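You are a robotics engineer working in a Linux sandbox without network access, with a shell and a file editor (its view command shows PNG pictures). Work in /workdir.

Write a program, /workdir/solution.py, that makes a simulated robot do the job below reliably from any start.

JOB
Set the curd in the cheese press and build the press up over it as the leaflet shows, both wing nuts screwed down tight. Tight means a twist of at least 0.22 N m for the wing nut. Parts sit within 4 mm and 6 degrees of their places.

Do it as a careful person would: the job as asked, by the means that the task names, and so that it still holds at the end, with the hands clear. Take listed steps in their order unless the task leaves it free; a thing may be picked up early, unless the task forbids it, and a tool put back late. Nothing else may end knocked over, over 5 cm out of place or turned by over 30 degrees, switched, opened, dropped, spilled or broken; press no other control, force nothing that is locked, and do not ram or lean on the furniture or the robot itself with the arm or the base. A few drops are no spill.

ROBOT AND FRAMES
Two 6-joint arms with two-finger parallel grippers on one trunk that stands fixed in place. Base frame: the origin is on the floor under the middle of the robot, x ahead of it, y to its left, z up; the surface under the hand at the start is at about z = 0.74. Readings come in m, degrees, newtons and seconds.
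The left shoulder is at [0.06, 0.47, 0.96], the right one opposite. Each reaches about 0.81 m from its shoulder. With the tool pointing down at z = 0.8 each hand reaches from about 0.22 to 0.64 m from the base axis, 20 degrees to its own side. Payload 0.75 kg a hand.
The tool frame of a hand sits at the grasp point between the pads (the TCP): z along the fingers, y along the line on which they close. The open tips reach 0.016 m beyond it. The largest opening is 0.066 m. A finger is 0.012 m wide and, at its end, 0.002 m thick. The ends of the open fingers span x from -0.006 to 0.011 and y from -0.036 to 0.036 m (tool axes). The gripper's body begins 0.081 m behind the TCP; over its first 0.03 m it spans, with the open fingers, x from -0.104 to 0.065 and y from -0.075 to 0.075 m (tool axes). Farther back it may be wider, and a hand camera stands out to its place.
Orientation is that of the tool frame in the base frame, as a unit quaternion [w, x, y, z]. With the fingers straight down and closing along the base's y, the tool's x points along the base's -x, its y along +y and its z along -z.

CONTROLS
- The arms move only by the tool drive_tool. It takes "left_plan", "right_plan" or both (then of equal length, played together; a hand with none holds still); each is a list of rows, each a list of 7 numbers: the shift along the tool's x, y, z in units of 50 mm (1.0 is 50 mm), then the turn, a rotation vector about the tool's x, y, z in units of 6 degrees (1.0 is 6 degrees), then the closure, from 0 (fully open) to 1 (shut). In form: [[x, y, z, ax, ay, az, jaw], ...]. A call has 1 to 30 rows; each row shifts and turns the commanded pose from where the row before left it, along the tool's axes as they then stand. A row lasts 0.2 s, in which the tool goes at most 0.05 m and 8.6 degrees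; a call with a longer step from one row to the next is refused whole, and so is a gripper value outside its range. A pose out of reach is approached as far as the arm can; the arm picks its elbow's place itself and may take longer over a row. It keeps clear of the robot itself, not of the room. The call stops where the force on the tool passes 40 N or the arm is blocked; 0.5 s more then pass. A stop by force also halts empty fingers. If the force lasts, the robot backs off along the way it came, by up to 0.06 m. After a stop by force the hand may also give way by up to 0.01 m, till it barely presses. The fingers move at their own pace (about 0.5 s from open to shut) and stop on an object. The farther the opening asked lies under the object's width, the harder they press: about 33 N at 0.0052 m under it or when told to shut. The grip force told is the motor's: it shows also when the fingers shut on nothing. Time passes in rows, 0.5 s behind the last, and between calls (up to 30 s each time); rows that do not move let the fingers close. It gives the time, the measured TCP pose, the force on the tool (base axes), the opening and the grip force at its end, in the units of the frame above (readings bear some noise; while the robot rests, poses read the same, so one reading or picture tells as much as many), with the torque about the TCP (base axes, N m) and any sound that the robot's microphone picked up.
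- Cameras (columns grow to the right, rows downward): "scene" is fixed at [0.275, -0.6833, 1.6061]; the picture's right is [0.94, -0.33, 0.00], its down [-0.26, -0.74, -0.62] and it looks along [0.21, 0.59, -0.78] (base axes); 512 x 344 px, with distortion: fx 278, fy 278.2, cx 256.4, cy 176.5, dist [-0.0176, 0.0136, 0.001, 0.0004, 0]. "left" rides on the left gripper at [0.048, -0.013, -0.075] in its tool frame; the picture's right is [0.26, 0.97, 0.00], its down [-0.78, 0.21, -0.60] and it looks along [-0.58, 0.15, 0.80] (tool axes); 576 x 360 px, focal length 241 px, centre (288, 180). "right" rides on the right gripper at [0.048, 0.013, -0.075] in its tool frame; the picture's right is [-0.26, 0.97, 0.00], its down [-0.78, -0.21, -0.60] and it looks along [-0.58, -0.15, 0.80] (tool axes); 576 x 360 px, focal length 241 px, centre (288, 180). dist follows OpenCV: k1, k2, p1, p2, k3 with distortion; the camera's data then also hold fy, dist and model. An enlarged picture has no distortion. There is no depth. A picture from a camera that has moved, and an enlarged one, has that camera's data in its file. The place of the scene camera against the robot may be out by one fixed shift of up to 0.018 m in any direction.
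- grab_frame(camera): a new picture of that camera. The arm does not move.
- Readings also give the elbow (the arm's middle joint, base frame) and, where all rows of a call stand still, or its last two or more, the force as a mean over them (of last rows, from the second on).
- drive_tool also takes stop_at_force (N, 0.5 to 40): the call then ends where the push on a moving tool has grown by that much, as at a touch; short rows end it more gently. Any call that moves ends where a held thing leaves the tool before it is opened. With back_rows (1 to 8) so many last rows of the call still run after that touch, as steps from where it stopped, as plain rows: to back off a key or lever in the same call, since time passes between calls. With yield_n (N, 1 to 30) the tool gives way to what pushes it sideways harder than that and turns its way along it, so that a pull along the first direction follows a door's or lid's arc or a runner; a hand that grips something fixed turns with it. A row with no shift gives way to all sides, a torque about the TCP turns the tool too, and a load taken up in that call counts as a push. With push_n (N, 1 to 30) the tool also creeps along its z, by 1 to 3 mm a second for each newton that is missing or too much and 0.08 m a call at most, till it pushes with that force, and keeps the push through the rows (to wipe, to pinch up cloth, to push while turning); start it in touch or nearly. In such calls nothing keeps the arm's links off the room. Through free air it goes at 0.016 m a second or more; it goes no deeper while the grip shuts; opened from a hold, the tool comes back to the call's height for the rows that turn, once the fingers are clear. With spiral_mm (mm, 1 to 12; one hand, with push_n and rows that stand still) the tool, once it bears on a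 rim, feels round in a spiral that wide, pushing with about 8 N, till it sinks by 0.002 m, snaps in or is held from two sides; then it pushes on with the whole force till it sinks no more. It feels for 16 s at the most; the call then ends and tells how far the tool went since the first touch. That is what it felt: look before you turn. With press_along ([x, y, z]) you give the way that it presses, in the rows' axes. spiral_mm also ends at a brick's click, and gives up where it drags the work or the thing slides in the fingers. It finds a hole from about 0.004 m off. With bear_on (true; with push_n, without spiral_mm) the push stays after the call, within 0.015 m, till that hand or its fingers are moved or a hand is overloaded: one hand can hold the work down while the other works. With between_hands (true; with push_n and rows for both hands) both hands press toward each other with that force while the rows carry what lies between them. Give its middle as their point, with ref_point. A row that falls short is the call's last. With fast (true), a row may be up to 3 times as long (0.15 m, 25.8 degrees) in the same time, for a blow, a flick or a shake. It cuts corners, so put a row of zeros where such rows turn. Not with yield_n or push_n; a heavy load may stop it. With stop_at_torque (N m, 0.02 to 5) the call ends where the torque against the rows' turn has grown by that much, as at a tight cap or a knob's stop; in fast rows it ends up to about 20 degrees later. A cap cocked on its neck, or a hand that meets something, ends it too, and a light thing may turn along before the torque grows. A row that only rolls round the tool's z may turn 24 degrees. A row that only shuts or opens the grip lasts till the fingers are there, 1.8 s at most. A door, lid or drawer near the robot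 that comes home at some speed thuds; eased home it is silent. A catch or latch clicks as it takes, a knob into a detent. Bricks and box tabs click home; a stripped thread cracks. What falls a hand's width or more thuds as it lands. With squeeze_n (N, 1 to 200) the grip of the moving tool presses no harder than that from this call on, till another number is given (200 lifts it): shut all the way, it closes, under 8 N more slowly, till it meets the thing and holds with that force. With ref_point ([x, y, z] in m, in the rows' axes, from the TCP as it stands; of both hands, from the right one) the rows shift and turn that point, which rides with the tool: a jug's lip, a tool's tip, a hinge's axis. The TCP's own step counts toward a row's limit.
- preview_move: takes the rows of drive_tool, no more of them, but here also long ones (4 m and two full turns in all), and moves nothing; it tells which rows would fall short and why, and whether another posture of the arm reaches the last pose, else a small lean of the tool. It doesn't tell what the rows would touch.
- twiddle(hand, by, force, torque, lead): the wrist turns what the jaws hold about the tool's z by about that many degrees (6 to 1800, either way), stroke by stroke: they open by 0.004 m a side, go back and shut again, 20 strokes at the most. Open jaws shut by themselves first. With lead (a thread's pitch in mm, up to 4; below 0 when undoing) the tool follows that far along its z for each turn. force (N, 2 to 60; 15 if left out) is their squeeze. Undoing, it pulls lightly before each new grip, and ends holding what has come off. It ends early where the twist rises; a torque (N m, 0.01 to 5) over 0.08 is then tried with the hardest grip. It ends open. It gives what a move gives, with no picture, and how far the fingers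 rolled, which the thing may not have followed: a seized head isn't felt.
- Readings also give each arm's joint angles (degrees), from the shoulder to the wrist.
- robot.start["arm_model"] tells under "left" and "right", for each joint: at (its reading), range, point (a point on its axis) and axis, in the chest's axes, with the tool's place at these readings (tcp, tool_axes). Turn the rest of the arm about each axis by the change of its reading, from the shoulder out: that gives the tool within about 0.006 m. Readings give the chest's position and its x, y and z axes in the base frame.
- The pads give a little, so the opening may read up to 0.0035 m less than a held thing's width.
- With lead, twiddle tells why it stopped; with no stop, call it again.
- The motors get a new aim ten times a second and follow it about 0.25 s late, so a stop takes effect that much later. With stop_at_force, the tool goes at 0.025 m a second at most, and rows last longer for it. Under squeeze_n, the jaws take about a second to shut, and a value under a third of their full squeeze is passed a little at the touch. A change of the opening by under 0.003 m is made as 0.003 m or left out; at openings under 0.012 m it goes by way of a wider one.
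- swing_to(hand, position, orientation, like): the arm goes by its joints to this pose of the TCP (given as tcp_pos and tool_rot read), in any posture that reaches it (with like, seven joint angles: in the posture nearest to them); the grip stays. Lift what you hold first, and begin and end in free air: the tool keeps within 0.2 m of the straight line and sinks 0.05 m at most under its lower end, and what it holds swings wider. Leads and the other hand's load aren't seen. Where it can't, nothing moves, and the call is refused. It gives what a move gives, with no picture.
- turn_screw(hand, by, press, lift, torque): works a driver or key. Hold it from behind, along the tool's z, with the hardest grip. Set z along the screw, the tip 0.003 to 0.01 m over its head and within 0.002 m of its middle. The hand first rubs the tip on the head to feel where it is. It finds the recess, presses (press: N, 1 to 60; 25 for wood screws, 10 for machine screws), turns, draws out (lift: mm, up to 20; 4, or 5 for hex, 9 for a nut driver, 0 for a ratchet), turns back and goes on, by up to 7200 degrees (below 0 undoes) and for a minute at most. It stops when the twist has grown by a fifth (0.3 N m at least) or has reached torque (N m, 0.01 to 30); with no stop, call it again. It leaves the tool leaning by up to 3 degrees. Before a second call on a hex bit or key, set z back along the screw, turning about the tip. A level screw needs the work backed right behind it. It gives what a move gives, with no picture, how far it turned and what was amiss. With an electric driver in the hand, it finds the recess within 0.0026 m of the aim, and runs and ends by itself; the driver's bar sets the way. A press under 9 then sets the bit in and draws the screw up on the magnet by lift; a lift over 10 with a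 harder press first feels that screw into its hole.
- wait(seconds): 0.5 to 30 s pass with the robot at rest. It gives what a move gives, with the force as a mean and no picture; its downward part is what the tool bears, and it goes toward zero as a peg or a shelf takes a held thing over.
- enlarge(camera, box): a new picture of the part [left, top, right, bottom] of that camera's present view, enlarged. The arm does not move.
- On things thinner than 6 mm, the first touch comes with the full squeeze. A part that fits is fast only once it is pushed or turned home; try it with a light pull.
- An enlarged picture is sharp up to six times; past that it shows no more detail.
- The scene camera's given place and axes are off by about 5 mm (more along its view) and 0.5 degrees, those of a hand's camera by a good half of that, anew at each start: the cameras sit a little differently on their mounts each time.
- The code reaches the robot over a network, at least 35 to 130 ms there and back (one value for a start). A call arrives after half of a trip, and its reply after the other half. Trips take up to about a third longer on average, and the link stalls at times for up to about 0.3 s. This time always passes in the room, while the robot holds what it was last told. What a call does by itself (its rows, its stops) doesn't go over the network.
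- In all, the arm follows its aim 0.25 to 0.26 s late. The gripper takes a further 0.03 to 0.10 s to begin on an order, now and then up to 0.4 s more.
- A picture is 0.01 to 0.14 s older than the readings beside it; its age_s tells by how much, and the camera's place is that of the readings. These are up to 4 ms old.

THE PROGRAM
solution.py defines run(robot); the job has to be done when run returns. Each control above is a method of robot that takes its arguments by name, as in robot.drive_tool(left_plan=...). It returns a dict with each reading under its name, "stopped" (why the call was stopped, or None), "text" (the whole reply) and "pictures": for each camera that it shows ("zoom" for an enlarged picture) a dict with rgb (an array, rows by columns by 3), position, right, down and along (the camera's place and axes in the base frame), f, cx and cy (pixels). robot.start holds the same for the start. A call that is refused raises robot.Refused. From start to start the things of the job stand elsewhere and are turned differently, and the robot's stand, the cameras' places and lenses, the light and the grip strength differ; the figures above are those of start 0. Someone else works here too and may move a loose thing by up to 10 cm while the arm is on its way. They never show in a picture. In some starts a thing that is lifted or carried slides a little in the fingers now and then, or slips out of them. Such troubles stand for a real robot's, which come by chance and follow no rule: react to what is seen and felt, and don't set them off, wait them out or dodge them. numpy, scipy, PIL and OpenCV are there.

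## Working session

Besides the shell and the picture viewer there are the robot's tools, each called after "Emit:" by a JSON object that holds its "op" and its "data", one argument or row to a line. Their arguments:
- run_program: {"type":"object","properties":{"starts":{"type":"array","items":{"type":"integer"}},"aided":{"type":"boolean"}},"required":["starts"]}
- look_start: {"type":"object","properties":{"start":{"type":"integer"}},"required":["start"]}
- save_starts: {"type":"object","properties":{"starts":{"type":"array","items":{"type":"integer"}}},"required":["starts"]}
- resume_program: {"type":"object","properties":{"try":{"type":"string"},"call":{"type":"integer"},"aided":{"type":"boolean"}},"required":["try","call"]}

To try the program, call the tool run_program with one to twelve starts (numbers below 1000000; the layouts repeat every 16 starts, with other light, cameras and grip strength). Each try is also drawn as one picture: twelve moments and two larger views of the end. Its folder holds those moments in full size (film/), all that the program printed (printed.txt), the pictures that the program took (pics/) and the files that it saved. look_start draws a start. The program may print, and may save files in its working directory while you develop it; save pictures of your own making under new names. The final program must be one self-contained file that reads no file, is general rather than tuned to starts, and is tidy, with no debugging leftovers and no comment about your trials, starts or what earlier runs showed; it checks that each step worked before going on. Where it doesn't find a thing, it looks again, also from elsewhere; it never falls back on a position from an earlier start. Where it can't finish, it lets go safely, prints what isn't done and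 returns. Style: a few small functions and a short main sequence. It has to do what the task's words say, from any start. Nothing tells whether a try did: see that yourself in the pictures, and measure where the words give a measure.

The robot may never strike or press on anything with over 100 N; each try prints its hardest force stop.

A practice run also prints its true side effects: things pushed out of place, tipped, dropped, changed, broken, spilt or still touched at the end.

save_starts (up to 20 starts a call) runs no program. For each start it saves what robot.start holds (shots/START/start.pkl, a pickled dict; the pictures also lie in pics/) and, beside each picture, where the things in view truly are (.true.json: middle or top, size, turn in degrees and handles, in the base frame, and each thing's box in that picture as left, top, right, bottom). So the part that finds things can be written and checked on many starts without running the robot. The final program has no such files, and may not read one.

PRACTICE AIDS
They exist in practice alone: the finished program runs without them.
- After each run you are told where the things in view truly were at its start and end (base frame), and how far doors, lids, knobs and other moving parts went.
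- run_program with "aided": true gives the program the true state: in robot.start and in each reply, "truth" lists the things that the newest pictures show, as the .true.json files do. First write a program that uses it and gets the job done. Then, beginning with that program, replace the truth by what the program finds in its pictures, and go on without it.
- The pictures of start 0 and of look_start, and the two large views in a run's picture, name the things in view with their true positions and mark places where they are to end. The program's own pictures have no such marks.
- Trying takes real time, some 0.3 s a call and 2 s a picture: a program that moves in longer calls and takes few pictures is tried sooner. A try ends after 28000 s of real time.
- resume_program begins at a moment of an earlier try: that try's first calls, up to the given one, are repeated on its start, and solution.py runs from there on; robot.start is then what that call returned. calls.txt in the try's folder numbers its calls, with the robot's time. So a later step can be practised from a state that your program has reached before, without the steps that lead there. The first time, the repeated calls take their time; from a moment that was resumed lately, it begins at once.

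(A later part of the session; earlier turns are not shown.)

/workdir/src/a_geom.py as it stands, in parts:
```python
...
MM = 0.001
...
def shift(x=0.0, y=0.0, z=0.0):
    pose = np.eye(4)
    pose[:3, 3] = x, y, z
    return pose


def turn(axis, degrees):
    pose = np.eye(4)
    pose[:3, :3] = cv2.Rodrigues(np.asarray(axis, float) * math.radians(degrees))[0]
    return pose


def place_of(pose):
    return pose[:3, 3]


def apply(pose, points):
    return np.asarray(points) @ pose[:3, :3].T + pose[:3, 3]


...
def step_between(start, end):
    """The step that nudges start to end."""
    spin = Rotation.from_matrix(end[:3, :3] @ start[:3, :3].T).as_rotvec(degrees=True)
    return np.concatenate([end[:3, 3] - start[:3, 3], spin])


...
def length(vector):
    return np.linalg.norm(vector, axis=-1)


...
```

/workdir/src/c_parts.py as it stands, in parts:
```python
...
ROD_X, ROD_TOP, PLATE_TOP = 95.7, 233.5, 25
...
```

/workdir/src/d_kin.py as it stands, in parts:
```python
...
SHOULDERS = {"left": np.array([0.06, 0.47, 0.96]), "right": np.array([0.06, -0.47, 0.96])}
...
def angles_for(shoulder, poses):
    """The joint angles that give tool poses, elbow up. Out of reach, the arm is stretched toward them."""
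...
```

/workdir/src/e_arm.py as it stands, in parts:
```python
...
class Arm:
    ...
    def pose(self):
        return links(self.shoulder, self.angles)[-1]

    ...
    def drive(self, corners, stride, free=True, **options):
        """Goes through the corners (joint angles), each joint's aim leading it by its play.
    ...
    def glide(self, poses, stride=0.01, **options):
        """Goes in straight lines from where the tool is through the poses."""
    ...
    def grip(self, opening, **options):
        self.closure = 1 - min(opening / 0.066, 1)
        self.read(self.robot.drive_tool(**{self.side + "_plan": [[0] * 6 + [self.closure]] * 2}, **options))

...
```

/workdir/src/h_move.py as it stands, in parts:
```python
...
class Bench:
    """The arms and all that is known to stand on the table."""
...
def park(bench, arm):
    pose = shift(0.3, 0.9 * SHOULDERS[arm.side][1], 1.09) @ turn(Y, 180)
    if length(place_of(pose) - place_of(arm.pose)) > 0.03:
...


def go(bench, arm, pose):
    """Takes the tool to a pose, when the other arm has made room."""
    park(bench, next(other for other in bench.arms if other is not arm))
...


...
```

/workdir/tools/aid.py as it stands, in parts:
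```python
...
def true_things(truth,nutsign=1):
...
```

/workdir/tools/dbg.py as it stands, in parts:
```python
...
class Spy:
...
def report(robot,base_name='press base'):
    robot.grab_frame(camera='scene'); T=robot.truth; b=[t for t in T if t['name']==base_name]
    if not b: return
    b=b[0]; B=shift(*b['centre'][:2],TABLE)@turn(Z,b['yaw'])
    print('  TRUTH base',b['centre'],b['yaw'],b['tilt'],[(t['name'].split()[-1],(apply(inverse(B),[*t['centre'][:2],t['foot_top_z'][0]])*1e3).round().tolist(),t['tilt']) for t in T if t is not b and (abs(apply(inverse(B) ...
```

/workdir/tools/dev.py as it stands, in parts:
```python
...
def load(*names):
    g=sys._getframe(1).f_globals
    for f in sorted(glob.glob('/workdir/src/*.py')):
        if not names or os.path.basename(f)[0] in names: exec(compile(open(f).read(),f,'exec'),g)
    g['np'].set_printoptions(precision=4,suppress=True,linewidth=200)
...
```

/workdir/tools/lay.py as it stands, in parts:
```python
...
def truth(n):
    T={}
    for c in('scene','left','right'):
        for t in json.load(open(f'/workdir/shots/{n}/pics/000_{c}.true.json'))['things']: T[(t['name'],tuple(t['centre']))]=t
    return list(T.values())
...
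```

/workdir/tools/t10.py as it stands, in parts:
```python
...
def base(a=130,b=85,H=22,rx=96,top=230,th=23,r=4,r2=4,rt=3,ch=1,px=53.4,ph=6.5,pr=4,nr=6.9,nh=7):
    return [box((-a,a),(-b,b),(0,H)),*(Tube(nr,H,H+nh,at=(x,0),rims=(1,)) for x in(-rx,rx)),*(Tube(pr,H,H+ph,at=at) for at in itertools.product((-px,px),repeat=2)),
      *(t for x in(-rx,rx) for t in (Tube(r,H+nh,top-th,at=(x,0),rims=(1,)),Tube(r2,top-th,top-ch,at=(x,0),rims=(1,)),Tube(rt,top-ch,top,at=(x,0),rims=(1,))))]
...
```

```bash
cd /workdir; cat src/g_plan.py src/h_move.py
```

```text
# ---------------------------------------------------------------- the scene, and ways through it

FURNITURE = [([box((-400, 175), (-700, 700), (0, 835)), *(Tube(85, 835, 1000, at=(60, y)) for y in (-470, 470))], np.eye(4))]
BACK, LIFT, REGRIP = 0.05, 0.035, 3


class Trouble(Exception):
    """A step did not work."""


class Thing:
    """A part, or something that is only in the way."""

    def __init__(self, kind, pose):
        self.kind, self.pose, self.solids, self.fitted = kind, pose, SHAPES[kind], False


def arm_balls(arm, angles, openings, load=None):
    """For some postures: middles and radii of balls that fill the hand, the forearm and the hand's load."""
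    balls, poses = hand_balls(arm.side), links(arm.shoulder, angles)
    if load:
        points = apply(load[1], outer_points(load[0].kind))
        balls = np.r_[balls, np.c_[points, np.zeros((len(points), 2))]]
    hand = balls[:, :3] + np.reshape(openings, (-1, 1, 1)) * balls[:, 4:] * Y
    hand = hand @ np.swapaxes(poses[5][:, :3, :3], 1, 2) + poses[5][:, None, :3, 3]
    forearm = poses[2][:, None, :3, 3] - np.linspace(0, FOREARM, 7)[:, None] * poses[2][:, None, :3, 2]
    return np.concatenate([hand, forearm], 1), np.r_[balls[:, 3], [45 * MM] * 7]


@functools.cache
def outer_points(kind):
    """Points on a part's edges, about a centimetre apart."""
    points = np.concatenate([points for solid in SHAPES[kind] for points, _ in solid.edges(X, 5 * MM)])
    return points[np.unique((points / (10 * MM)).round(), axis=0, return_index=True)[1]]


def gaps(middles, radii, things):
    """For each set of balls, the least distance to the things and to the robot's stand (0.05 m at most)."""
    gap = np.full(middles.shape[:-1], 0.05)
    for solids, pose in FURNITURE + [(thing.solids, thing.pose) for thing in things]:
        local = apply(inverse(pose), middles)
        low, high = bounds(solids)
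        near = ((local > low - 0.09) & (local < high + 0.09)).all(-1)
        for solid in solids:
            gap[near] = np.minimum(gap[near], solid.distance(local[near]) - np.broadcast_to(radii, gap.shape)[near])
    return gap.min(-1)


def strain(angles):
    """How awkward postures are: 0 for easy ones, infinite for those that will not do."""
    _, shoulder, elbow, roll, pitch, spin = np.moveaxis(angles, -1, 0)
    room = np.stack([shoulder + 60, 76 - shoulder, elbow - 14, 155 - elbow, 110 - abs(roll), pitch - 18, 122 - pitch,
                     168 - abs(spin)], -1)
    return np.where(room.min(-1) > 0, (np.maximum(1 - room / 15, 0) ** 2).sum(-1) + (abs(roll) + abs(spin) / 3) / 300, np.inf)


def room(arm, angles, things):
    """For some postures: how far the arm and its load keep from the things and the table."""
    middles, radii = arm_balls(arm, angles, arm.opening, arm.load)
    things = [thing for thing in things if not (arm.load and thing is arm.load[0])]
    return np.minimum(gaps(middles, radii, things), (middles[..., 2] - radii).min(-1) - TABLE)


def route(arm, goal, things, margin):
    """Corners (joint angles) of a way to the goal that keeps the margin wherever its ends allow, or None."""
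    def clear(start, end):
        path = in_steps(arm.shoulder, [start, end], 0.012)
        away = length(links(arm.shoulder, path)[-1][:, None, :3, 3] - ends[:, :3, 3])
        return (room(arm, path, things) > np.minimum((room_at_ends - 3 * MM + 0.15 * away).min(1), margin)).all()

    ends = links(arm.shoulder, np.array([arm.angles, goal]))[-1]
    room_at_ends, chance = room(arm, np.array([arm.angles, goal]), things), np.random.default_rng(0)
    shifts = [*np.outer(np.arange(0.04, 0.33, 0.04), Z), *chance.uniform((-0.15, -0.15, 0), (0.1, 0.15, 0.35), (40, 3))]
    stops = angles_for(arm.shoulder, np.array([shift(*by) @ end for end in ends for by in shifts]))
    stops[:, 2] = np.maximum(stops[:, 2], 16)
    stops = np.r_[[arm.angles, goal], stops[np.isfinite(strain(stops)) & (room(arm, stops, things) > margin)]]
    costs, checked = length((stops[:, None] - stops) * [1, 1, 0.7, 0.3, 0.3, 0.1]) + 5, set()
    for _ in range(250):
        before, way = csgraph.dijkstra(costs, indices=0, return_predecessors=True)[1], [1]
        while way[0] > 0:
            way.insert(0, before[way[0]])
        if way[0] < 0:
            break
        blocked = next((leg for leg in zip(way, way[1:]) if leg not in checked and not clear(*stops[list(leg)])), None)
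        if blocked is None:
            return stops[way[1:]]
        checked.update(itertools.takewhile(lambda leg: leg != blocked, zip(way, way[1:])))
        costs[blocked] = np.inf
    return None


# ---------------------------------------------------------------- grips

# The tool's pose in a part's frame, the part's width between the fingers, the opening to come with, and a drawback.
Grip = collections.namedtuple("Grip", "pose width opening drawback")


def leaning(point, depth, width, most, drawback=0.0, frame=np.eye(4)):
    """Grips that shut along the frame's y on a point that lies depth behind the tips (mm), at leans up to the most."""
    return [Grip(shift(*np.array(point) * MM) @ frame @ turn(Y, 180 + lean) @ shift(-3.7 * MM, 0, (depth - 16) * MM),
                 width * MM, (width + 14) * MM, drawback + (lean / 45) ** 2) for lean in range(-most, most + 1, 10)]


GRIPS = {"dish": leaning((0, 68.2, 16), 8, 3.7, 50),
         "hoop": leaning((0, 47, 65), 9, 4, 50),
         "follower": leaning((0, 0, 22), 6, 20, 40),
         "block": leaning((0, 0, 35), 9, 43, 60),
         "bar": [grip for x in (-50, -25, 0, 25, 50) for grip in leaning((x, 0, 10.5), 6, 34, 50, abs(x) / 100)],
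         "spring": leaning((0, 0, 28), 7, 18, 90),
         "washer": leaning((0, 0, 1.5), 4, 26, 60),
         "nut": leaning((0, 0, 15.5), 4, 41, 90) + leaning((5.5, 0, 5.5), 3.5, 11, 50, 2, turn(Y, 90) @ turn(Z, 90))}


def look_alikes(kind, pose):
    """The poses in which a part fills the same space."""
    spins = [turn(Z, angle) for angle in range(0, 360, 180 if kind in ("bar", "nut") else 15)]
    flips = [np.eye(4)] + [shift(0, 0, 40 * MM) @ turn(X, 180)] * (kind == "spring")
    return np.array([pose @ flip @ spin for flip in flips for spin in spins])


def holding_costs(arm, kind, pose, back, rise, things, grips):
    """For each grip: how awkward it is to hold a part with it at the pose, and the tool's pose for that.
    The hand needs room to come from back along its axis and to go up by rise."""
    tools = look_alikes(kind, pose) @ np.array([grip.pose for grip in grips])[:, None]
    angles = angles_for(arm.shoulder, np.array([tools, *(tools @ shift(0, 0, -back * part) for part in (0.5, 1)),
                                                *(shift(0, 0, rise * part) @ tools for part in (0.5, 1))]))
    costs = strain(angles).max(0) + np.where((np.ptp(angles, axis=0).max(-1) < 70) & (abs(tools[..., 2, 1]) < 0.6), 0, np.inf)
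    fit = np.nonzero(np.isfinite(costs))
    if len(fit[0]):
        openings = np.tile(np.array([grip.opening for grip in grips])[fit[0]], len(angles))
        middles, radii = arm_balls(arm, angles[:, fit[0], fit[1]].reshape(-1, 6), openings)
        gap = gaps(middles, radii, things).reshape(len(angles), -1).min(0)
        above = (middles[..., 2] - radii).min(-1)[:len(gap)] - TABLE
        costs[fit] += np.where((gap > 0.5 * MM) & (above > 0), 2 * np.exp(-abs(gap) / (5 * MM)), np.inf) + 5 * tools[fit][:, 2, 1] ** 2
    return costs.min(1), tools[np.arange(len(grips)), costs.argmin(1)]


def lying(kind, spot, yaw):
    """A part's pose on its side on the table."""
    low, high = bounds(SHAPES[kind])
    return shift(*spot[:2], spot[2] + high[0]) @ turn(Z, yaw) @ turn(Y, 90) @ shift(0, 0, -(low[2] + high[2]) / 2)


def resting_places(kind, things):
    """Poses on free spots of the table, where a part can be gripped anew."""
    reach = length(outer_points(kind)[:, :2]).max()
    spots = np.array(list(itertools.product(np.arange(0.22 + reach, 0.56, 0.02), np.arange(-0.44, 0.45, 0.02), [TABLE])))
    spots = spots[gaps(spots[:, None] + 10 * MM * Z, reach, things) > 20 * MM]
    chosen = []
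    for home in [(0.3, 0), (0.36, -0.3), (0.36, 0.3)] * 3 + [(0.3, 0)] * 4:
        if len(spots):
            chosen.append(spots[length(spots[:, :2] - home).argmin()])
            spots = spots[length(spots - chosen[-1]) > 0.05]
    return [shift(*spot) @ turn(Z, yaw) for spot in chosen for yaw in range(0, 180, 30 if kind in ("bar", "nut") else 180)] + [
        lying(kind, spot, yaw) for spot in chosen[:6] for yaw in range(0, 360, 45) if kind == "nut"]


def next_move(arms, thing, goal, rise, things):
    """The first of the easiest moves that bring a part to the goal: the arm, its grip and the part's next pose."""
    grips, others = GRIPS[thing.kind], [other for other in things if other is not thing]
    drawbacks = np.tile([grip.drawback for grip in grips], len(arms))

    def costs_at(pose, *needs):
        return np.concatenate([holding_costs(arm, thing.kind, pose, *needs, grips)[0] for arm in arms])

    first, places, costs = costs_at(thing.pose, BACK, LIFT, things), [goal], [costs_at(goal, 0, rise, others)]
    if (first + drawbacks + costs[0]).min() > REGRIP + 2:
        places += resting_places(thing.kind, others)
        costs += [costs_at(pose, BACK, LIFT, others) for pose in places[1:]]
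    costs, to_go = np.array(costs), np.r_[0, np.full(len(places) - 1, np.inf)]
    for _ in range(3):
        to_go[1:] = (costs[1:] + drawbacks + (costs + to_go[:, None]).min(0)).min(1) + REGRIP
    totals = first + drawbacks + costs + to_go[:, None]
    if not np.isfinite(totals.min()):
        raise Trouble(f"no hand can take the {thing.kind} to its place")
    place, choice = np.unravel_index(totals.argmin(), totals.shape)
    return arms[choice // len(grips)], grips[choice % len(grips)], places[place]


# ---------------------------------------------------------------- moving and looking

class Bench:
    """The arms and all that is known to stand on the table."""

    def __init__(self, robot):
        self.arms, self.things, self.base = [Arm(robot, side) for side in SHOULDERS], [], None


def travel(bench, arm, angles):
    """Moves the arm by a clear way, the slower the narrower that is."""
    for margin in (0.03, 0.017, 0.009):
        way = route(arm, angles, bench.things, margin)
        if way is not None:
            if arm.drive(np.repeat(way, 2, axis=0), 1.2 * margin):
                return
            break
    raise Trouble(f"the {arm.side} arm found no clear way")


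def park(bench, arm):
    pose = shift(0.3, 0.9 * SHOULDERS[arm.side][1], 1.09) @ turn(Y, 180)
    if length(place_of(pose) - place_of(arm.pose)) > 0.03:
        travel(bench, arm, angles_for(arm.shoulder, pose))


def go(bench, arm, pose):
    """Takes the tool to a pose, when the other arm has made room."""
    park(bench, next(other for other in bench.arms if other is not arm))
    travel(bench, arm, angles_for(arm.shoulder, pose))


def vantages(bench, arm, point, distances, count):
    """Tool poses, unlike each other, from which the arm's camera has a free view of the point."""
    chance = np.random.default_rng(1)
    along = -unit(Z + chance.uniform(-0.9, 0.9, (800, 3)) * [1, 1, 0])
    right = unit(np.cross(along, chance.normal(size=(800, 3))))
    cameras = np.tile(np.eye(4), (800, 1, 1))
    cameras[:, :3] = np.stack([right, np.cross(along, right), along, point - along * chance.uniform(*distances, (800, 1))], -1)
    tools = cameras @ inverse(camera_mount(arm.side) @ turn(X, 14))
    angles = angles_for(arm.shoulder, tools)
    sight = point - along[:, None] * np.linspace(0.03, distances[0], 12)[:, None]
    free = gaps(sight, 0, [thing for thing in bench.things if length(place_of(thing.pose) - point) > 0.06]) > 0.012
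    costs, chosen = strain(angles) + np.where((room(arm, angles, bench.things) > 0.03) & free, 1 + along[:, 2], np.inf), []
    while len(chosen) < count and np.isfinite(costs.min()):
        chosen.append(costs.argmin())
        apart = length(np.c_[(angles - angles[chosen[-1]]) / 150, 2 * (along - along[chosen[-1]])])
        costs += 3 * np.exp(-apart ** 2)
    return tools[chosen]


def corners_of(solids, pose, margin=0.0):
    low, high = bounds(solids)
    return apply(pose, list(itertools.product(*zip(low - margin, high + margin))))


def look(bench, arm, points, *subjects):
    """An enlarged view of the points, in which all but the subjects count as screens."""
    view = arm.view(points)
    if arm.load:
        arm.load[0].pose = arm.pose @ arm.load[1]
    view.screens += [(thing.solids, thing.pose, 2 * MM) for thing in bench.things if thing not in subjects]
    return view


def locate(solids, guess, views, spread):
    """The match and the pose of solids that lie within about the spread of the guess."""
    radius = 2 * spread[0] * views[-1].focal / length(place_of(guess) - views[-1].eye)
    starts = [pose for _, pose in slide(solids, guess, views[-1], max(radius, 6), 3)] + [guess]
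    fits = [refine(solids, pose, views, spread, guess, (12, 8, 6, 4, 3, 2, 2))[0] for pose in starts]
    return best([(match(solids, pose, views)[0], pose) for pose in fits])[0]


def measure_arms(bench):
    """Calibrates each arm and its camera on its own fingers and on the press's base."""
    base = bench.base
    for arm in bench.arms:
        park(bench, arm)
        for opening in (0.04, 0.05, 0.066):
            arm.grip(opening)
            view = arm.view(apply(arm.pose, np.array([(x, y, z) for x in (-15, 15) for y in (-50, 50) for z in (-10, 30)]) * MM))
            score, pose, knowledge = sight_fingers(view, arm.pose, arm.opening)
            if score > 0.4:
                note_sighting(arm, view, pose, knowledge, False)
        for tool in vantages(bench, arm, apply(base.pose, 0.05 * Z), (0.27, 0.45), 10):
            go(bench, arm, tool)
            count = sum(sighting[0] for sighting in arm.sightings)
            view = look(bench, arm, corners_of(BASE, base.pose, 0.03 if count < 2 else 0.01), base)
            score, pose, knowledge = sight_base(view, base.pose, 6 if count < 3 else 3)
            if score > 0.5:
                note_sighting(arm, view, pose, knowledge, True)
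                base.pose, _ = calibrate([other for other in bench.arms if other.sightings], base.pose)


# ---------------------------------------------------------------- taking and setting down

def tool_for(bench, arm, thing, pose, back, rise, grip):
    """The easiest tool pose that has a part in the grip at the pose."""
    around = [other for other in bench.things if other is not thing or pose is thing.pose]
    (cost,), (tool,) = holding_costs(arm, thing.kind, pose, back, rise, around, [grip])
    if not np.isfinite(cost):
        raise Trouble(f"the grip on the {thing.kind} does not suit")
    return tool


def take(bench, arm, thing, grip):
    """Grips a part, after a last look at it, and lifts it."""
    tool = tool_for(bench, arm, thing, thing.pose, BACK, LIFT, grip)
    arm.grip(grip.opening)
    go(bench, arm, tool @ shift(0, 0, -BACK))
    view = look(bench, arm, corners_of(thing.solids, thing.pose, 0.012), thing)
    score, pose = locate(thing.solids, thing.pose, [view], spread_of(4, 0.7, 0.3, 4))
    if score < 0.3:
        raise Trouble(f"the {thing.kind} is not where it was")
    tool, thing.pose = pose @ inverse(thing.pose) @ tool, pose
    near = tool @ shift(0, 0, -0.012)
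    arm.glide([tool @ shift(0, 0, -BACK), near @ shift(0, 0, -0.018)])
    arm.settle(near, -tool[:3, 2])
    arm.glide([near, tool], 0.006)
    held = inverse(arm.pose) @ thing.pose
    arm.grip(0, squeeze_n=30)
    if abs(arm.opening - grip.width) > 5 * MM:
        let_go(arm, grip.opening, LIFT)
        raise Trouble(f"the fingers missed the {thing.kind}")
    arm.load = thing, held
    arm.glide([tool, shift(0, 0, LIFT + 0.008) @ tool])


def let_go(arm, opening, rise):
    arm.grip(opening)
    arm.load, tool = None, arm.pose
    arm.glide([tool, shift(0, 0, rise + 0.008) @ tool])


def look_at_load(bench, arm, also):
    """Measures how the part lies in the hand, in a view that also shows the given points."""
    thing, held = arm.load
    view = look(bench, arm, np.r_[corners_of(thing.solids, arm.pose @ held, 0.005), also], thing)
    score, thing.pose = locate(thing.solids, arm.pose @ held, [view], spread_of(2.5, 2.5, 5, 3))
    arm.load = thing, inverse(arm.pose) @ thing.pose
    return view
```

```bash
cd /workdir; for f in tools/x3.py tools/x5.py tools/aid.py tools/dbg.py tools/build.py tools/t7.py tools/fake.py tools/lay.py tools/dev.py tools/ed.py tools/mont.py; do echo "### $f"; cat $f; done; ls runs | tail -30; ls pics | tail
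```

```text
### tools/x3.py
def nut_sign(bench,arm,t):
    go(bench,arm,vantages(bench,arm,place_of(t.pose),(.16,.2),1)[0])
    v=look(bench,arm,corners_of(t.solids,t.pose,.02),t); c=shift(0,0,.0103)
    t.pose=best([locate(t.solids,t.pose@c@turn(X,a)@inverse(c),[v],spread_of(4,1,1,5)) for a in(0,90,180,270)])[0][1]
def put(bench,arm,grip,thing,target,entry,rod=None):
    rise=entry+.022; held=arm.load[1]
    tool=tool_for(bench,arm,thing,target,0,rise,grip._replace(pose=inverse(held))); target=tool@held
    go(bench,arm,shift(0,0,rise)@tool)
    base=bench.base; fix=np.eye(4)
    if rod is None or thing.kind=='bar':
        v=look(bench,arm,corners_of(PLATE,base.pose,.01),base)
        s,P=locate(BASE,base.pose,[v],spread_of(3,3,.6,.6)); fix=P@inverse(base.pose)
    tip=apply(base.pose,[[(rod or 0)*ROD_X*MM,0,z] for z in(.19,.24)]) if rod else apply(target,[[0,0,0]])
    v=look_at_load(bench,arm,tip)
    if rod:
        v.screens=[s for s in v.screens if s[0] is not BASE]+[(thing.solids,thing.pose,1*MM)]
        s,P=locate(RODS[rod>0],base.pose,[v],spread_of(1.5,1,.01,.01)); fix=P@inverse(base.pose)
    tool=fix@target@inverse(arm.load[1]); above=shift(0,0,entry+.003)@tool
    arm.settle(above,Z); print('  settled',step_between(above,arm.pose)*U,'call',CALLS[0])
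    arm.glide([above,shift(0,0,-.002)@tool],.005); e=step_between(tool,arm.pose)*U; print('  down',e,arm.force,'call',CALLS[0])
    thing.pose=target
    return tool,e
STEPS=[('dish',None,25,7),('hoop',None,28,21),('follower',None,75,28),('block',None,87,20),('bar',0,132,102),('spring',1,150,84),('spring',-1,150,84),('bar',0,190,44),('washer',1,214,20),('washer',-1,214,20),('nut',1,231,3),('nut',-1,231,3)]
def run(robot):
    robot=Spy(robot); bench=Bench(robot); t0=time.time()
    for arm in bench.arms:
        arm.follow([angles_for(arm.shoulder,shift(0,0,max(0,1.06-arm.pose[2,3]))@arm.pose)]); park(bench,arm)
    robot.grab_frame(camera='scene')
    bench.things=true_things(robot.truth); bench.base=base=[t for t in bench.things if t.kind=='base'][0]; B0=base.pose
    measure_arms(bench); print('calibrated',step_between(B0,base.pose)*U,calibrate(bench.arms,base.pose)[1],CALLS,time.time()-t0)
    pickle.dump([a.flaws for a in bench.arms]+[base.pose],open('flaws.pkl','wb'))
    for t in bench.things:
        if t is not base: t.pose=base.pose@inverse(B0)@t.pose
    for t in bench.things:
        if t.kind=='nut': nut_sign(bench,bench.arms[1],t)
    for kind,rod,z,entry in STEPS:
        c=[t for t in bench.things if t.kind==kind and not t.fitted]
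        if not c: print('no',kind); continue
        t=c[0]; goal=base.pose@shift((rod or 0)*ROD_X*MM,0,z*MM); arm=None
        try:
            while not t.fitted:
                arm,grip,to=next_move(bench.arms,t,goal,entry*MM+.022,bench.things)
                print(kind,arm.side,'lean',round(np.degrees(np.arccos(-grip.pose[2,2]))),'final' if to is goal else 'via','call',CALLS[0])
                take(bench,arm,t,grip); print('  opening',arm.opening)
                put(bench,arm,grip,t,to,entry*MM if to is goal else 0,rod if to is goal else None)
                let_go(arm,grip.opening,entry*MM+.02 if to is goal else LIFT); t.fitted=to is goal
                arm.view(corners_of(t.solids,t.pose,.02)); report(robot)
        except Trouble as e:
            print('TROUBLE',e); t.fitted=True
            if arm and arm.load: break
    for arm in bench.arms: park(bench,arm)
    print(CALLS,time.time()-t0)
### tools/x5.py
def run(robot):
    robot=Spy(robot); bench=Bench(robot); t0=time.time(); LOG=[]
    for arm in bench.arms:
        arm.drive([angles_for(arm.shoulder,shift(0,0,max(0,1.06-arm.pose[2,3]))@arm.pose)],.03); park(bench,arm)
    arm=bench.arms[1]; rng=np.random.default_rng(0)
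    def log(tag,T):
        e=step_between(T,arm.pose)*U; LOG.append(dict(tag=tag,e=e,aim=arm.aim.copy(),q=arm.readings,want=angles_for(arm.shoulder,T),sag=arm.sag,ways=arm.ways)); return e
    for k,T0 in enumerate([shift(.4,-.1,1.04)@turn(Y,170),shift(.33,-.4,.9)@turn(Y,180),shift(.42,.02,1.06)@turn(Z,90)@turn(Y,135),shift(.42,.1,1.05)@turn(Z,50)@turn(Y,110)]):
        arm.drive(angles_for(arm.shoulder,np.array([shift(0,0,1.1-T0[2,3])@T0,T0])),.03)
        for rep in range(3):
            T=shift(*rng.uniform(-.01,.01,3))@T0
            for i in range(6): arm.glide([T],.006); log('settle%d'%i,T)
            for i,dz in enumerate((3,6,9,12,15,35)): D=shift(0,0,-dz*MM)@T; arm.glide([D],.004); log('down%d'%dz,D)
        arm.drive([angles_for(arm.shoulder,shift(0,0,1.1-T0[2,3])@T0)],.03)
    pickle.dump(LOG,open('log.pkl','wb')); print(time.time()-t0)
### tools/aid.py
KINDS={'base':'base','dish':'dish','hoop':'hoop','follower':'follower','block':'block','bar':'bar','spring':'spring','washer':'washer','nut':'nut','board':'board','leaflet':'leaflet'}
def true_things(truth,nutsign=1):
    out=[]; seen=set()
    for t in truth:
        k=t['name'].split()[-1]; key=(k,tuple(t['centre']))
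        if k not in KINDS or key in seen: continue
        seen.add(key); lo,hi=bounds(SHAPES[k])
        if k=='nut': T=shift(*t['centre'])@turn(Z,t['yaw']-90+(0 if nutsign>0 else 180))@turn(Y,t['tilt'])@shift(0,0,-.0103)
        elif t['tilt']>5: T=shift(*t['centre'])@turn(Z,t['yaw'])@turn(Y,t['tilt'])@shift(0,0,-hi[2]/2)
        else: T=shift(*t['centre'][:2],t['foot_top_z'][0])@turn(Z,t['yaw'])
        out.append(Thing(k,T))
    if not any(t.kind=='leaflet' for t in out): out.append(Thing('leaflet',shift(.78,-.3,TABLE)@turn(Z,-90)))
    return out
### tools/dbg.py
# development only: logs every fit as an overlay picture
import pickle,time,os
np.set_printoptions(precision=2,suppress=True,linewidth=200)
N=[0]; U=np.array([1e3,1e3,1e3,1,1,1]); CALLS=[0]; LAST={}
def kind_of(solids): return next((k for k,s in SHAPES.items() if s is solids),'x%d'%len(solids))
def overlay(view,items,name):
    im=np.clip(view.colours,0,255).astype(np.uint8).copy()
    for k,(solids,pose) in enumerate(items):
        for u in view.outline(solids,pose,5)[1]:
            x,y=int(round(u[0])),int(round(u[1]))
            if 0<=y<im.shape[0] and 0<=x<im.shape[1]: im[y,x]=[(0,255,0),(255,0,255),(0,255,255)][k%3]
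    N[0]+=1; cv2.imwrite('o%03d_%s.jpg'%(N[0],name),im[:,:,::-1],[1,92]); return N[0]
_locate=locate
def locate(solids,guess,views,spread,*a,**k):
    r=_locate(solids,guess,views,spread,*a,**k); n=overlay(views[-1],[(solids,r[1])],kind_of(solids))
    print('  o%d'%n,kind_of(solids),'match %.2f'%r[0],'step',step_between(guess,r[1])*U); return r
class Spy:
    def __init__(s,r): s.r=r; s.start=r.start; s.Refused=r.Refused; s.truth=r.start.get('truth')
    def __getattr__(s,n):
        def f(*a,**k):
            CALLS[0]+=1; o=getattr(s.r,n)(*a,**k); LAST['reply']=o
            if o.get('truth') and o.get('pictures'): s.truth=o['truth']
            if o.get('stopped'): print('  STOPPED call',CALLS[0],n,o['stopped'])
            for w in('thud','click','crack','sound','heard'):
                if w in o['text'] : print('  SOUND call',CALLS[0],[l for l in o['text'].splitlines() if w in l][:1]); break
            return o
        return f
def report(robot,base_name='press base'):
    robot.grab_frame(camera='scene'); T=robot.truth; b=[t for t in T if t['name']==base_name]
    if not b: return
    b=b[0]; B=shift(*b['centre'][:2],TABLE)@turn(Z,b['yaw'])
    print('  TRUTH base',b['centre'],b['yaw'],b['tilt'],[(t['name'].split()[-1],(apply(inverse(B),[*t['centre'][:2],t['foot_top_z'][0]])*1e3).round().tolist(),t['tilt']) for t in T if t is not b and (abs(apply(inverse(B),t['centre'])[:2])<[.13,.085]).all()])
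### tools/build.py
import glob,sys
src=''.join(open(f).read() for f in sorted(glob.glob('/workdir/src/*.py')) if len(sys.argv)<2 or not f.endswith('z_main.py'))
for f in sys.argv[1:]: src+='\n\n'+open(f).read()
open('/workdir/solution.py','w').write(src); compile(src,'solution.py','exec'); print(len(src.splitlines()),'lines')
### tools/t7.py
from fake import *
load('a','b','c','d','e','f','g','h'); exec(open('aid.py').read())
src=open('x3.py').read(); exec(src)
U=np.array([1e3,1e3,1e3,1,1,1]); CALLS=[0]
class V: screens=[]
Arm.view=lambda s,p=None:V(); locate=lambda solids,guess,*a,**k:(1,guess)
_p=print
for n in map(int,sys.argv[1:]):
    robot=Fake(n,globals()); bench=Bench(robot); t0=time.time(); line=f'{n}: '; print=lambda *a,**k:None
    for arm in bench.arms:
        arm.follow([angles_for(arm.shoulder,shift(0,0,max(0,1.06-arm.pose[2,3]))@arm.pose)]); park(bench,arm)
    bench.things=true_things(truth(n)); bench.base=base=[t for t in bench.things if t.kind=='base'][0]
    for kind,rod,z,entry in STEPS:
        c=[t for t in bench.things if t.kind==kind and not t.fitted]
        if not c: continue
        t=c[0]; goal=base.pose@shift((rod or 0)*ROD_X*MM,0,z*MM); arm=None; line+=kind+':'
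        try:
            while not t.fitted:
                arm,grip,to=next_move(bench.arms,t,goal,entry*MM+.022,bench.things)
                line+='%s%d'%(arm.side[0].upper(),round(np.degrees(np.arccos(-grip.pose[2,2])))); robot.width=None
                og=arm.grip
                def gr(o,**k): robot.width=grip.width if o==0 else None; og(o,**k)
                arm.grip=gr
                take(bench,arm,t,grip)
                put(bench,arm,grip,t,to,entry*MM if to is goal else 0,rod if to is goal else None)
                let_go(arm,grip.opening,entry*MM+.02 if to is goal else LIFT); t.fitted=to is goal; del arm.grip; line+=' ' if t.fitted else '>'
        except Trouble as e:
            line+='X(%s) '%str(e)[-12:]; t.fitted=True; t.pose=goal
            if arm: arm.load=None; arm.__dict__.pop('grip',None); robot.width=None
    _p(line,robot.calls,robot.rows,round(time.time()-t0),flush=True)
### tools/fake.py
# kinematic stand-in: no physics, no pictures
from dev import *
from lay import truth
class Fake:
    Refused=RuntimeError
    def __init__(s,n,G):
        s.G=G; s.start=pickle.load(open(f'/workdir/shots/{n%16}/start.pkl','rb')); s.r=dict(s.start); s.r['stopped']=None; s.r['text']=''; s.calls=0; s.rows=0; s.width=None; s.T={}
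        for k in('left','right'):
            T=G['shift'](*s.r[k+'_tcp_pos']); T[:3,:3]=G['Rotation'].from_quat(np.roll(s.r[k+'_tool_rot'],-1)).as_matrix(); s.T[k]=T
    def drive_tool(s,left_plan=None,right_plan=None,**k):
        G=s.G; s.calls+=1
        for side,plan in(('left',left_plan),('right',right_plan)):
            if not plan: continue
            assert len(plan)<=30
            for r in plan:
                r=np.array(r,float); s.rows+=1
                assert np.linalg.norm(r[:3])<=1 and (np.linalg.norm(r[3:6])*6<=8.6 or (abs(r[5])<=4 and np.abs(r[3:5]).max()<1e-9)),r
                s.T[side]=s.T[side]@G['shift'](*r[:3]*.05)@G['turn'](r[3:6]*6,1)
            s.r[side+'_tcp_pos']=s.T[side][:3,3]; s.r[side+'_tool_rot']=np.roll(G['Rotation'].from_matrix(s.T[side][:3,:3]).as_quat(),1)
            s.r[side+'_opening']=max(.066*(1-r[6]),s.width or 0)
        return dict(s.r)
### tools/lay.py
from dev import *
load('a')
def truth(n):
    T={}
    for c in('scene','left','right'):
        for t in json.load(open(f'/workdir/shots/{n}/pics/000_{c}.true.json'))['things']: T[(t['name'],tuple(t['centre']))]=t
    return list(T.values())
if __name__=='__main__':
  ims=[]
  for n in range(16):
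    im=np.full((300,480,3),255,np.uint8); P=lambda p:(int(240-p[1]*400),int(360-p[0]*400))
    for y in(.47,-.47): cv2.circle(im,P((.06,y)),int(.55*400),(180,220,180),1)
    for t in truth(n):
        T=shift(*t['centre'])@turn(Z,t['yaw']); a,b=np.array(t['size'][:2])/2; k=t['name'].split()[-1]
        col={'base':(150,0,0),'nut':(0,0,255),'spring':(255,0,255),'washer':(200,150,0),'board':(120,120,120),'leaflet':(0,160,0)}.get(k,(0,0,0))
        if k in('dish','hoop','follower','block','spring','washer'): cv2.circle(im,P(t['centre']),int(a*400),col,1)
        else: cv2.polylines(im,[np.array([P(apply(T,[x*a,y*b,0])) for x,y in((-1,-1),(1,-1),(1,1),(-1,1))])],True,col,1)
        if k=='base':
            for x in(-.096,.096): cv2.circle(im,P(apply(T,[x,0,0])),2,col,-1)
        if t['tilt'] not in(0,90) or (k=='nut' and t['centre'][2]>.75): print(n,t['name'],t['centre'],t['tilt'],t['foot_top_z'])
    cv2.line(im,P((.2,.6)),P((.2,-.6)),(0,0,0)); cv2.putText(im,str(n),(5,30),0,.8,(0,0,0),2); ims.append(im)
  mont(ims,'/workdir/pics/m.png',4,label=False)
### tools/dev.py
import sys,pickle,json,glob,time
sys.path.insert(0,'/workdir/tools')
from mont import mont
import os
def load(*names):
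    g=sys._getframe(1).f_globals
    for f in sorted(glob.glob('/workdir/src/*.py')):
        if not names or os.path.basename(f)[0] in names: exec(compile(open(f).read(),f,'exec'),g)
    g['np'].set_printoptions(precision=4,suppress=True,linewidth=200)
import numpy as np, cv2
def campose(pic):
    T=np.eye(4); M=np.array([pic['right'],pic['down'],pic['along']]).T; U,_,V=np.linalg.svd(M); T[:3,:3]=U@V; T[:3,3]=pic['position']; return T
def draw(view,items,scale=1,crop=None):
    im=np.clip(view.colours,0,255).astype(np.uint8).copy()
    if scale!=1: im=cv2.resize(im,None,fx=scale,fy=scale,interpolation=cv2.INTER_CUBIC)
    for k,(solids,pose) in enumerate(items):
        _,px,_=view.outline(solids,pose,4/scale)
        for u in (px+0.5)*scale-0.5:
            x,y=int(round(u[0])),int(round(u[1]))
            if 0<=y<im.shape[0] and 0<=x<im.shape[1]: im[y,x]=[(0,255,0),(0,255,255),(255,0,255),(255,255,0)][k%4]
    return im
### tools/ed.py
def edit(p,*pairs):
    p='/workdir/'+p; s=open(p).read()
    for a,b in pairs:
        assert a in s,(p,a); s=s.replace(a,b)
    open(p,'w').write(s)
def between(p,a,b,new):
    p='/workdir/'+p; s=open(p).read(); i=s.index(a); j=s.index(b,i+1) if b else len(s); open(p,'w').write(s[:i]+new+s[j:])
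### tools/mont.py
import sys,glob
from PIL import Image, ImageDraw
def mont(fs,out,cols=3,scale=1.0,label=True):
    ims=[Image.open(f).convert('RGB') if isinstance(f,str) else Image.fromarray(f) for f in fs]
    w=int(max(i.width for i in ims)*scale); h=int(max(i.height for i in ims)*scale)
    rows=(len(ims)+cols-1)//cols
    W=Image.new('RGB',(w*min(cols,len(ims)),h*rows))
    for i,(im,f) in enumerate(zip(ims,fs)):
        if scale!=1: im=im.resize((int(im.width*scale),int(im.height*scale)),Image.LANCZOS)
        if label: ImageDraw.Draw(im).text((3,3),f.split('/')[-1] if isinstance(f,str) else str(i),fill=(0,255,255))
        W.paste(im,((i%cols)*w,(i//cols)*h))
    W.save(out)
if __name__=='__main__':
    cols=int(sys.argv[1]); scale=float(sys.argv[2])
    mont(sys.argv[3:],'/workdir/pics/m.png',cols,scale)
002_start0
003_start11
004_start11
005_start0
006_start0
007_start10
007_start5
007_start9
008_start3
009_start12
009_start2
009_start23
009_start5
010_start0
010_start5
011_start5
012_start15
012_start6
013_start10
013_start3
014_start10
014_start13
014_start3
015_start3
015_start6
016_start3
016_start6
017_start3
017_start6
all_scene.png
cal.pkl
flaws15.pkl
flaws6.pkl
m.png
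m1.png
sight10.pkl
sight13.pkl
sight3.pkl
```

View /workdir/start0/pics/000_scene.png

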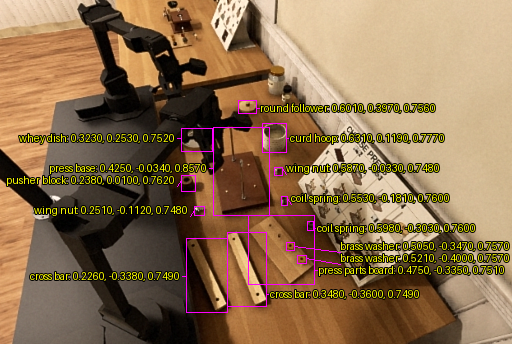

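```bash
cd /workdir; ls runs/015_start3 | tr '\n' ' '; python3 tools/mont.py 3 0.8 $(ls runs/015_start3/o*spring*.jpg | head -4) $(ls runs/015_start6/o*spring*.jpg | head -2); python3 - <<'E'
import sys; sys.path.insert(0,'/workdir/tools')
from lay import *
for n in range(16):
    b=[t for t in truth(n) if t['name']=='press base'][0]; T=shift(*b['centre'][:2])@turn(Z,b['yaw'])
    out=[]
    for x in(-.0957,.0957):
        p=apply(T,[x,0,0]); out.append([round(float(length(p[:2]-[.06,y])),3) for y in(.47,-.47)])
    print(n,b['centre'][:2],b['yaw'],out)
E
```

```text
calls.txt film film.png flaws.pkl o001_nut.jpg o002_nut.jpg o003_nut.jpg o004_nut.jpg o005_nut.jpg o006_nut.jpg o007_nut.jpg o008_nut.jpg o009_dish.jpg o010_base.jpg o011_dish.jpg o012_hoop.jpg o013_base.jpg o014_hoop.jpg o015_follower.jpg o016_base.jpg o017_follower.jpg o018_block.jpg o019_base.jpg o020_block.jpg o021_bar.jpg o022_base.jpg o023_bar.jpg o024_spring.jpg o025_spring.jpg o026_x3.jpg o027_spring.jpg o028_spring.jpg o029_x3.jpg o030_bar.jpg o031_base.jpg o032_bar.jpg o033_washer.jpg o034_washer.jpg o035_x3.jpg o036_washer.jpg o037_washer.jpg o038_x3.jpg o039_nut.jpg o040_base.jpg o041_nut.jpg o042_nut.jpg o043_nut.jpg o044_x3.jpg o045_nut.jpg pics printed.txt solution.py 0 [0.425, -0.034] -95.0 [[0.554, 0.649], [0.697, 0.493]]
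1 [0.392, -0.069] -86.0 [[0.55, 0.594], [0.719, 0.456]]
2 [0.456, -0.005] 98.0 [[0.702, 0.552], [0.539, 0.678]]
3 [0.393, 0.031] -93.0 [[0.482, 0.686], [0.627, 0.521]]
4 [0.37, 0.042] -92.0 [[0.457, 0.684], [0.607, 0.517]]
5 [0.424, 0.018] -88.0 [[0.507, 0.686], [0.659, 0.537]]
6 [0.422, -0.016] -88.0 [[0.53, 0.656], [0.687, 0.512]]
7 [0.465, 0.05] -90.0 [[0.519, 0.737], [0.656, 0.587]]
8 [0.435, 0.047] -91.0 [[0.499, 0.719], [0.639, 0.563]]
9 [0.358, -0.091] -97.0 [[0.56, 0.566], [0.716, 0.403]]
10 [0.364, 0.0] -111.0 [[0.509, 0.654], [0.621, 0.467]]
11 [0.356, -0.102] -23.0 [[0.574, 0.456], [0.72, 0.507]]
12 [0.548, 0.032] 7.0 [[0.597, 0.628], [0.722, 0.777]]
13 [0.382, -0.022] 92.0 [[0.672, 0.48], [0.509, 0.63]]
14 [0.461, 0.036] -18.0 [[0.51, 0.619], [0.676, 0.685]]
15 [0.473, -0.001] -94.0 [[0.563, 0.703], [0.697, 0.552]]
```

View /workdir/pics/m.png

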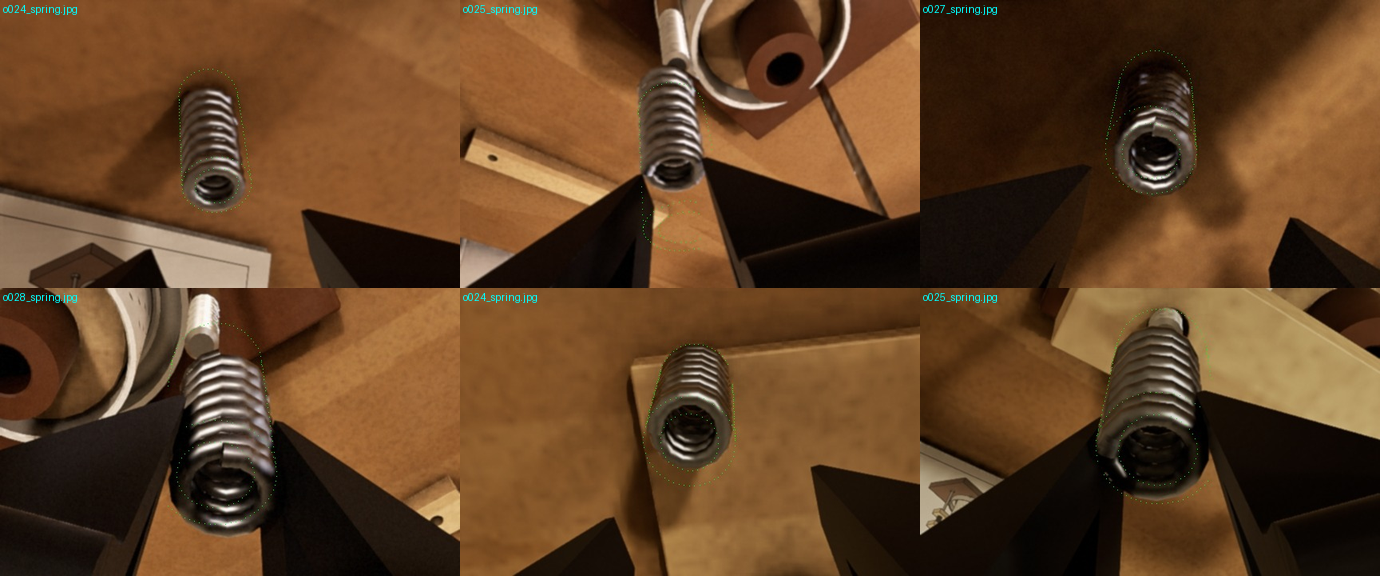

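```bash
cd /workdir; cat > tools/x6.py <<'E'
def run(robot):
    robot=Spy(robot); bench=Bench(robot)
    for arm in bench.arms:
        arm.drive([angles_for(arm.shoulder,shift(0,0,max(0,1.06-arm.pose[2,3]))@arm.pose)],.03); park(bench,arm)
    robot.grab_frame(camera='scene')
    bench.things=true_things(robot.truth); base=[t for t in bench.things if t.kind=='base'][0]
    arm=bench.arms[1]; c=place_of(base.pose)
    rods=apply(base.pose,[[ROD_X*MM,0,.13],[-ROD_X*MM,0,.13]]); p=rods[rods[:,1].argmin()]
    az=np.degrees(np.arctan2(*(p-arm.shoulder)[1::-1]))
    T=shift(*p)@turn(Z,az)@turn(Y,115)
    arm.grip(.06); go(bench,arm,T@shift(0,0,-.06)); arm.glide([T@shift(0,0,.01)],free=False); arm.grip(0); print(arm.opening)
    for k in range(1,11):
        ok=arm.glide([shift(k*.011,0,0)@T@shift(0,0,.01)],.004,free=False); print(k,ok,step_between(T,arm.pose)*U,arm.force)
    arm.grip(.06); arm.glide([arm.pose@shift(0,0,-.07)]); bench.things=[]; park(bench,arm); report(robot)
E
python3 tools/build.py tools/aid.py tools/dbg.py tools/x6.py; python3 - <<'E'
import sys; sys.path.insert(0,'/workdir/tools')
from lay import *
for t in truth(0): print(t['name'],t['size'])
E
```

```text
941 lines
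press base [0.26, 0.17, 0.233]
whey dish [0.14, 0.14, 0.024]
curd hoop [0.098, 0.098, 0.075]
round follower [0.089, 0.089, 0.032]
pusher block [0.044, 0.042, 0.045]
cross bar [0.236, 0.034, 0.018]
coil spring [0.018, 0.018, 0.04]
coil spring [0.018, 0.018, 0.04]
cross bar [0.236, 0.034, 0.018]
brass washer [0.026, 0.026, 0.003]
brass washer [0.026, 0.026, 0.003]
wing nut [0.041, 0.017, 0.021]
wing nut [0.041, 0.017, 0.021]
press parts board [0.22, 0.1, 0.022]
```

Emit:
{"op": "run_program", "data": {
  "starts": [3],
  "aided": true
}}

```text
start 3: the program ran to its end; ended at 138 s after 42 calls; force stops 0; side effects: cheese board tipped; cheese bar0 on the floor; cheese bar1 on the floor; cheese board is still touched; picture: runs/018_start3/film.png
truly, at the start (base frame, m): press base middle [0.393, 0.031, 0.857], turned -93.0 degrees; whey dish middle [0.28, 0.263, 0.752], turned -91.0 degrees; curd hoop middle [0.58, 0.236, 0.777], turned 161.0 degrees; round follower middle [0.522, 0.427, 0.756], turned 103.0 degrees; pusher block middle [0.325, 0.443, 0.762], turned 125.0 degrees; cross bar middle [0.269, -0.268, 0.749], turned -86.0 degrees; coil spring middle [0.579, -0.141, 0.76], turned -81.0 degrees; coil spring middle [0.232, 0.04, 0.76], turned 133.0 degrees; cross bar middle [0.351, -0.269, 0.749], turned -96.0 degrees; brass washer middle [0.487, -0.249, 0.757], turned -90.0 degrees; brass washer middle [0.487, -0.304, 0.757], turned -90.0 degrees; wing nut middle [0.529, -0.194, 0.748], turned 144.0 degrees; wing nut middle [0.568, -0.353, 0.748], turned 42.0 degrees; press parts board middle [0.463, -0.228, 0.751], turned -90.0 degrees; leaflet middle [0.73, -0.301, 0.873], turned -88.0 degrees
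truly, at the end (base frame, m): press base middle [0.381, -0.218, 0.825], turned 129.0 degrees; whey dish middle [0.28, 0.263, 0.752], turned -91.0 degrees; curd hoop middle [0.58, 0.236, 0.777], turned 161.0 degrees; round follower middle [0.522, 0.427, 0.756], turned 103.0 degrees; pusher block middle [0.325, 0.443, 0.762], turned 125.0 degrees; coil spring middle [0.204, -0.153, 0.748], turned 117.0 degrees; coil spring middle [0.539, 0.092, 0.748], turned -178.0 degrees; cross bar middle [-0.119, -0.182, 0.017], turned 173.0 degrees; brass washer middle [0.12, -0.181, 0.722], turned -156.0 degrees; wing nut middle [0.363, 0.118, 0.748], turned 96.0 degrees; wing nut middle [0.33, -0.487, 0.747], turned 39.0 degrees; press parts board middle [0.122, -0.146, 0.718], turned -148.0 degrees; leaflet middle [0.491, -0.479, 0.873], turned -53.0 degrees
0.0074
  STOPPED call 13 drive_tool stopped in row 18 (right hand): the arm was blocked (hand on something outside); the commanded pose is now the measured one
1 False [ 55.61 -98.33 -18.1  -43.96  -9.37 -14.69] [-0.5 -1.   2.3]
  STOPPED call 17 drive_tool stopped in row 27 (right hand): the arm was blocked; the commanded pose is now the measured one
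2 False [ -14.59 -111.33  -70.1   -64.43    3.5    18.95] [-5.6  5.4  2.3]
  SOUND call 20 ['heard: thud, thud, thud, thud']
3 True [ 39.41 -41.13 -36.4   44.02  68.16 -56.61] [-7.1 -6.7  2.7]
4 True [ 76.11 -39.63  13.2   28.93  28.36 -24.34] [-5.6 -0.4 -3.1]
5 True [ 78.21 -67.33  -2.8   43.4   45.66 -37.43] [  7.2   9.1 -14.2]
6 True [ 66.21 -86.23 -13.6   59.64  63.74 -50.15] [  7.6   8.5 -15.1]
7 True [ 48.21 -94.03 -15.    70.23  78.   -56.25] [-8.3 -3.5  1.6]
8 True [ 58.31 -96.23 -18.4   73.27  78.29 -56.46] [-8.1 -5.3  8.7]
9 True [ 20.11 -94.53 -30.8   93.84 103.39 -70.42] [-5.1 -2.9  4.8]
10 True [   1.51  -93.13  -17.3  -102.28 -114.36   77.97] [-5.1 -3.4  4.4]
  TRUTH base [0.381, -0.218, 0.825] 129.0 90 []
```

```bash
cd /workdir; cut -c1-220 runs/018_start3/calls.txt | head -22; python3 - <<'E'
import sys; sys.path.insert(0,'/workdir/tools')
from dev import *
load('a','b','c','d')
p=np.array([.388,-.0646,.87]); sh=SHOULDERS['right']; az=np.degrees(np.arctan2(*(p-sh)[1::-1]))
T=shift(*p)@turn(Z,az)@turn(Y,115)
for d in(-.06,0,.01): print(angles_for(sh,T@shift(0,0,d)))
print(angles_for(sh,shift(.011,0,0)@T@shift(0,0,.01)))
E
```

```text
1 0.8 s drive_tool
2 3.5 s drive_tool
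3 4.7 s drive_tool
4 6.9 s drive_tool
5 6.9 s grab_frame
6 8.1 s drive_tool
7 15.2 s drive_tool
8 19.5 s drive_tool
9 21.5 s drive_tool
10 22.9 s drive_tool
11 25.5 s drive_tool
12 27.0 s drive_tool
13 31.0 s drive_tool
14 37.6 s drive_tool
15 40.8 s drive_tool
16 42.0 s drive_tool
17 47.8 s drive_tool
18 54.7 s drive_tool
19 61.2 s drive_tool
20 65.0 s drive_tool
21 71.7 s drive_tool
22 74.2 s drive_tool
[  51.0245   25.3214  123.4995  180.       33.8208 -180.    ]
[  51.0245   35.9482  111.6035  180.       32.5517 -180.    ]
[  51.0245   37.6388  109.496   180.       32.1349 -180.    ]
[  49.6502   38.4013  107.8617  177.6007   31.2789 -178.53  ]
```

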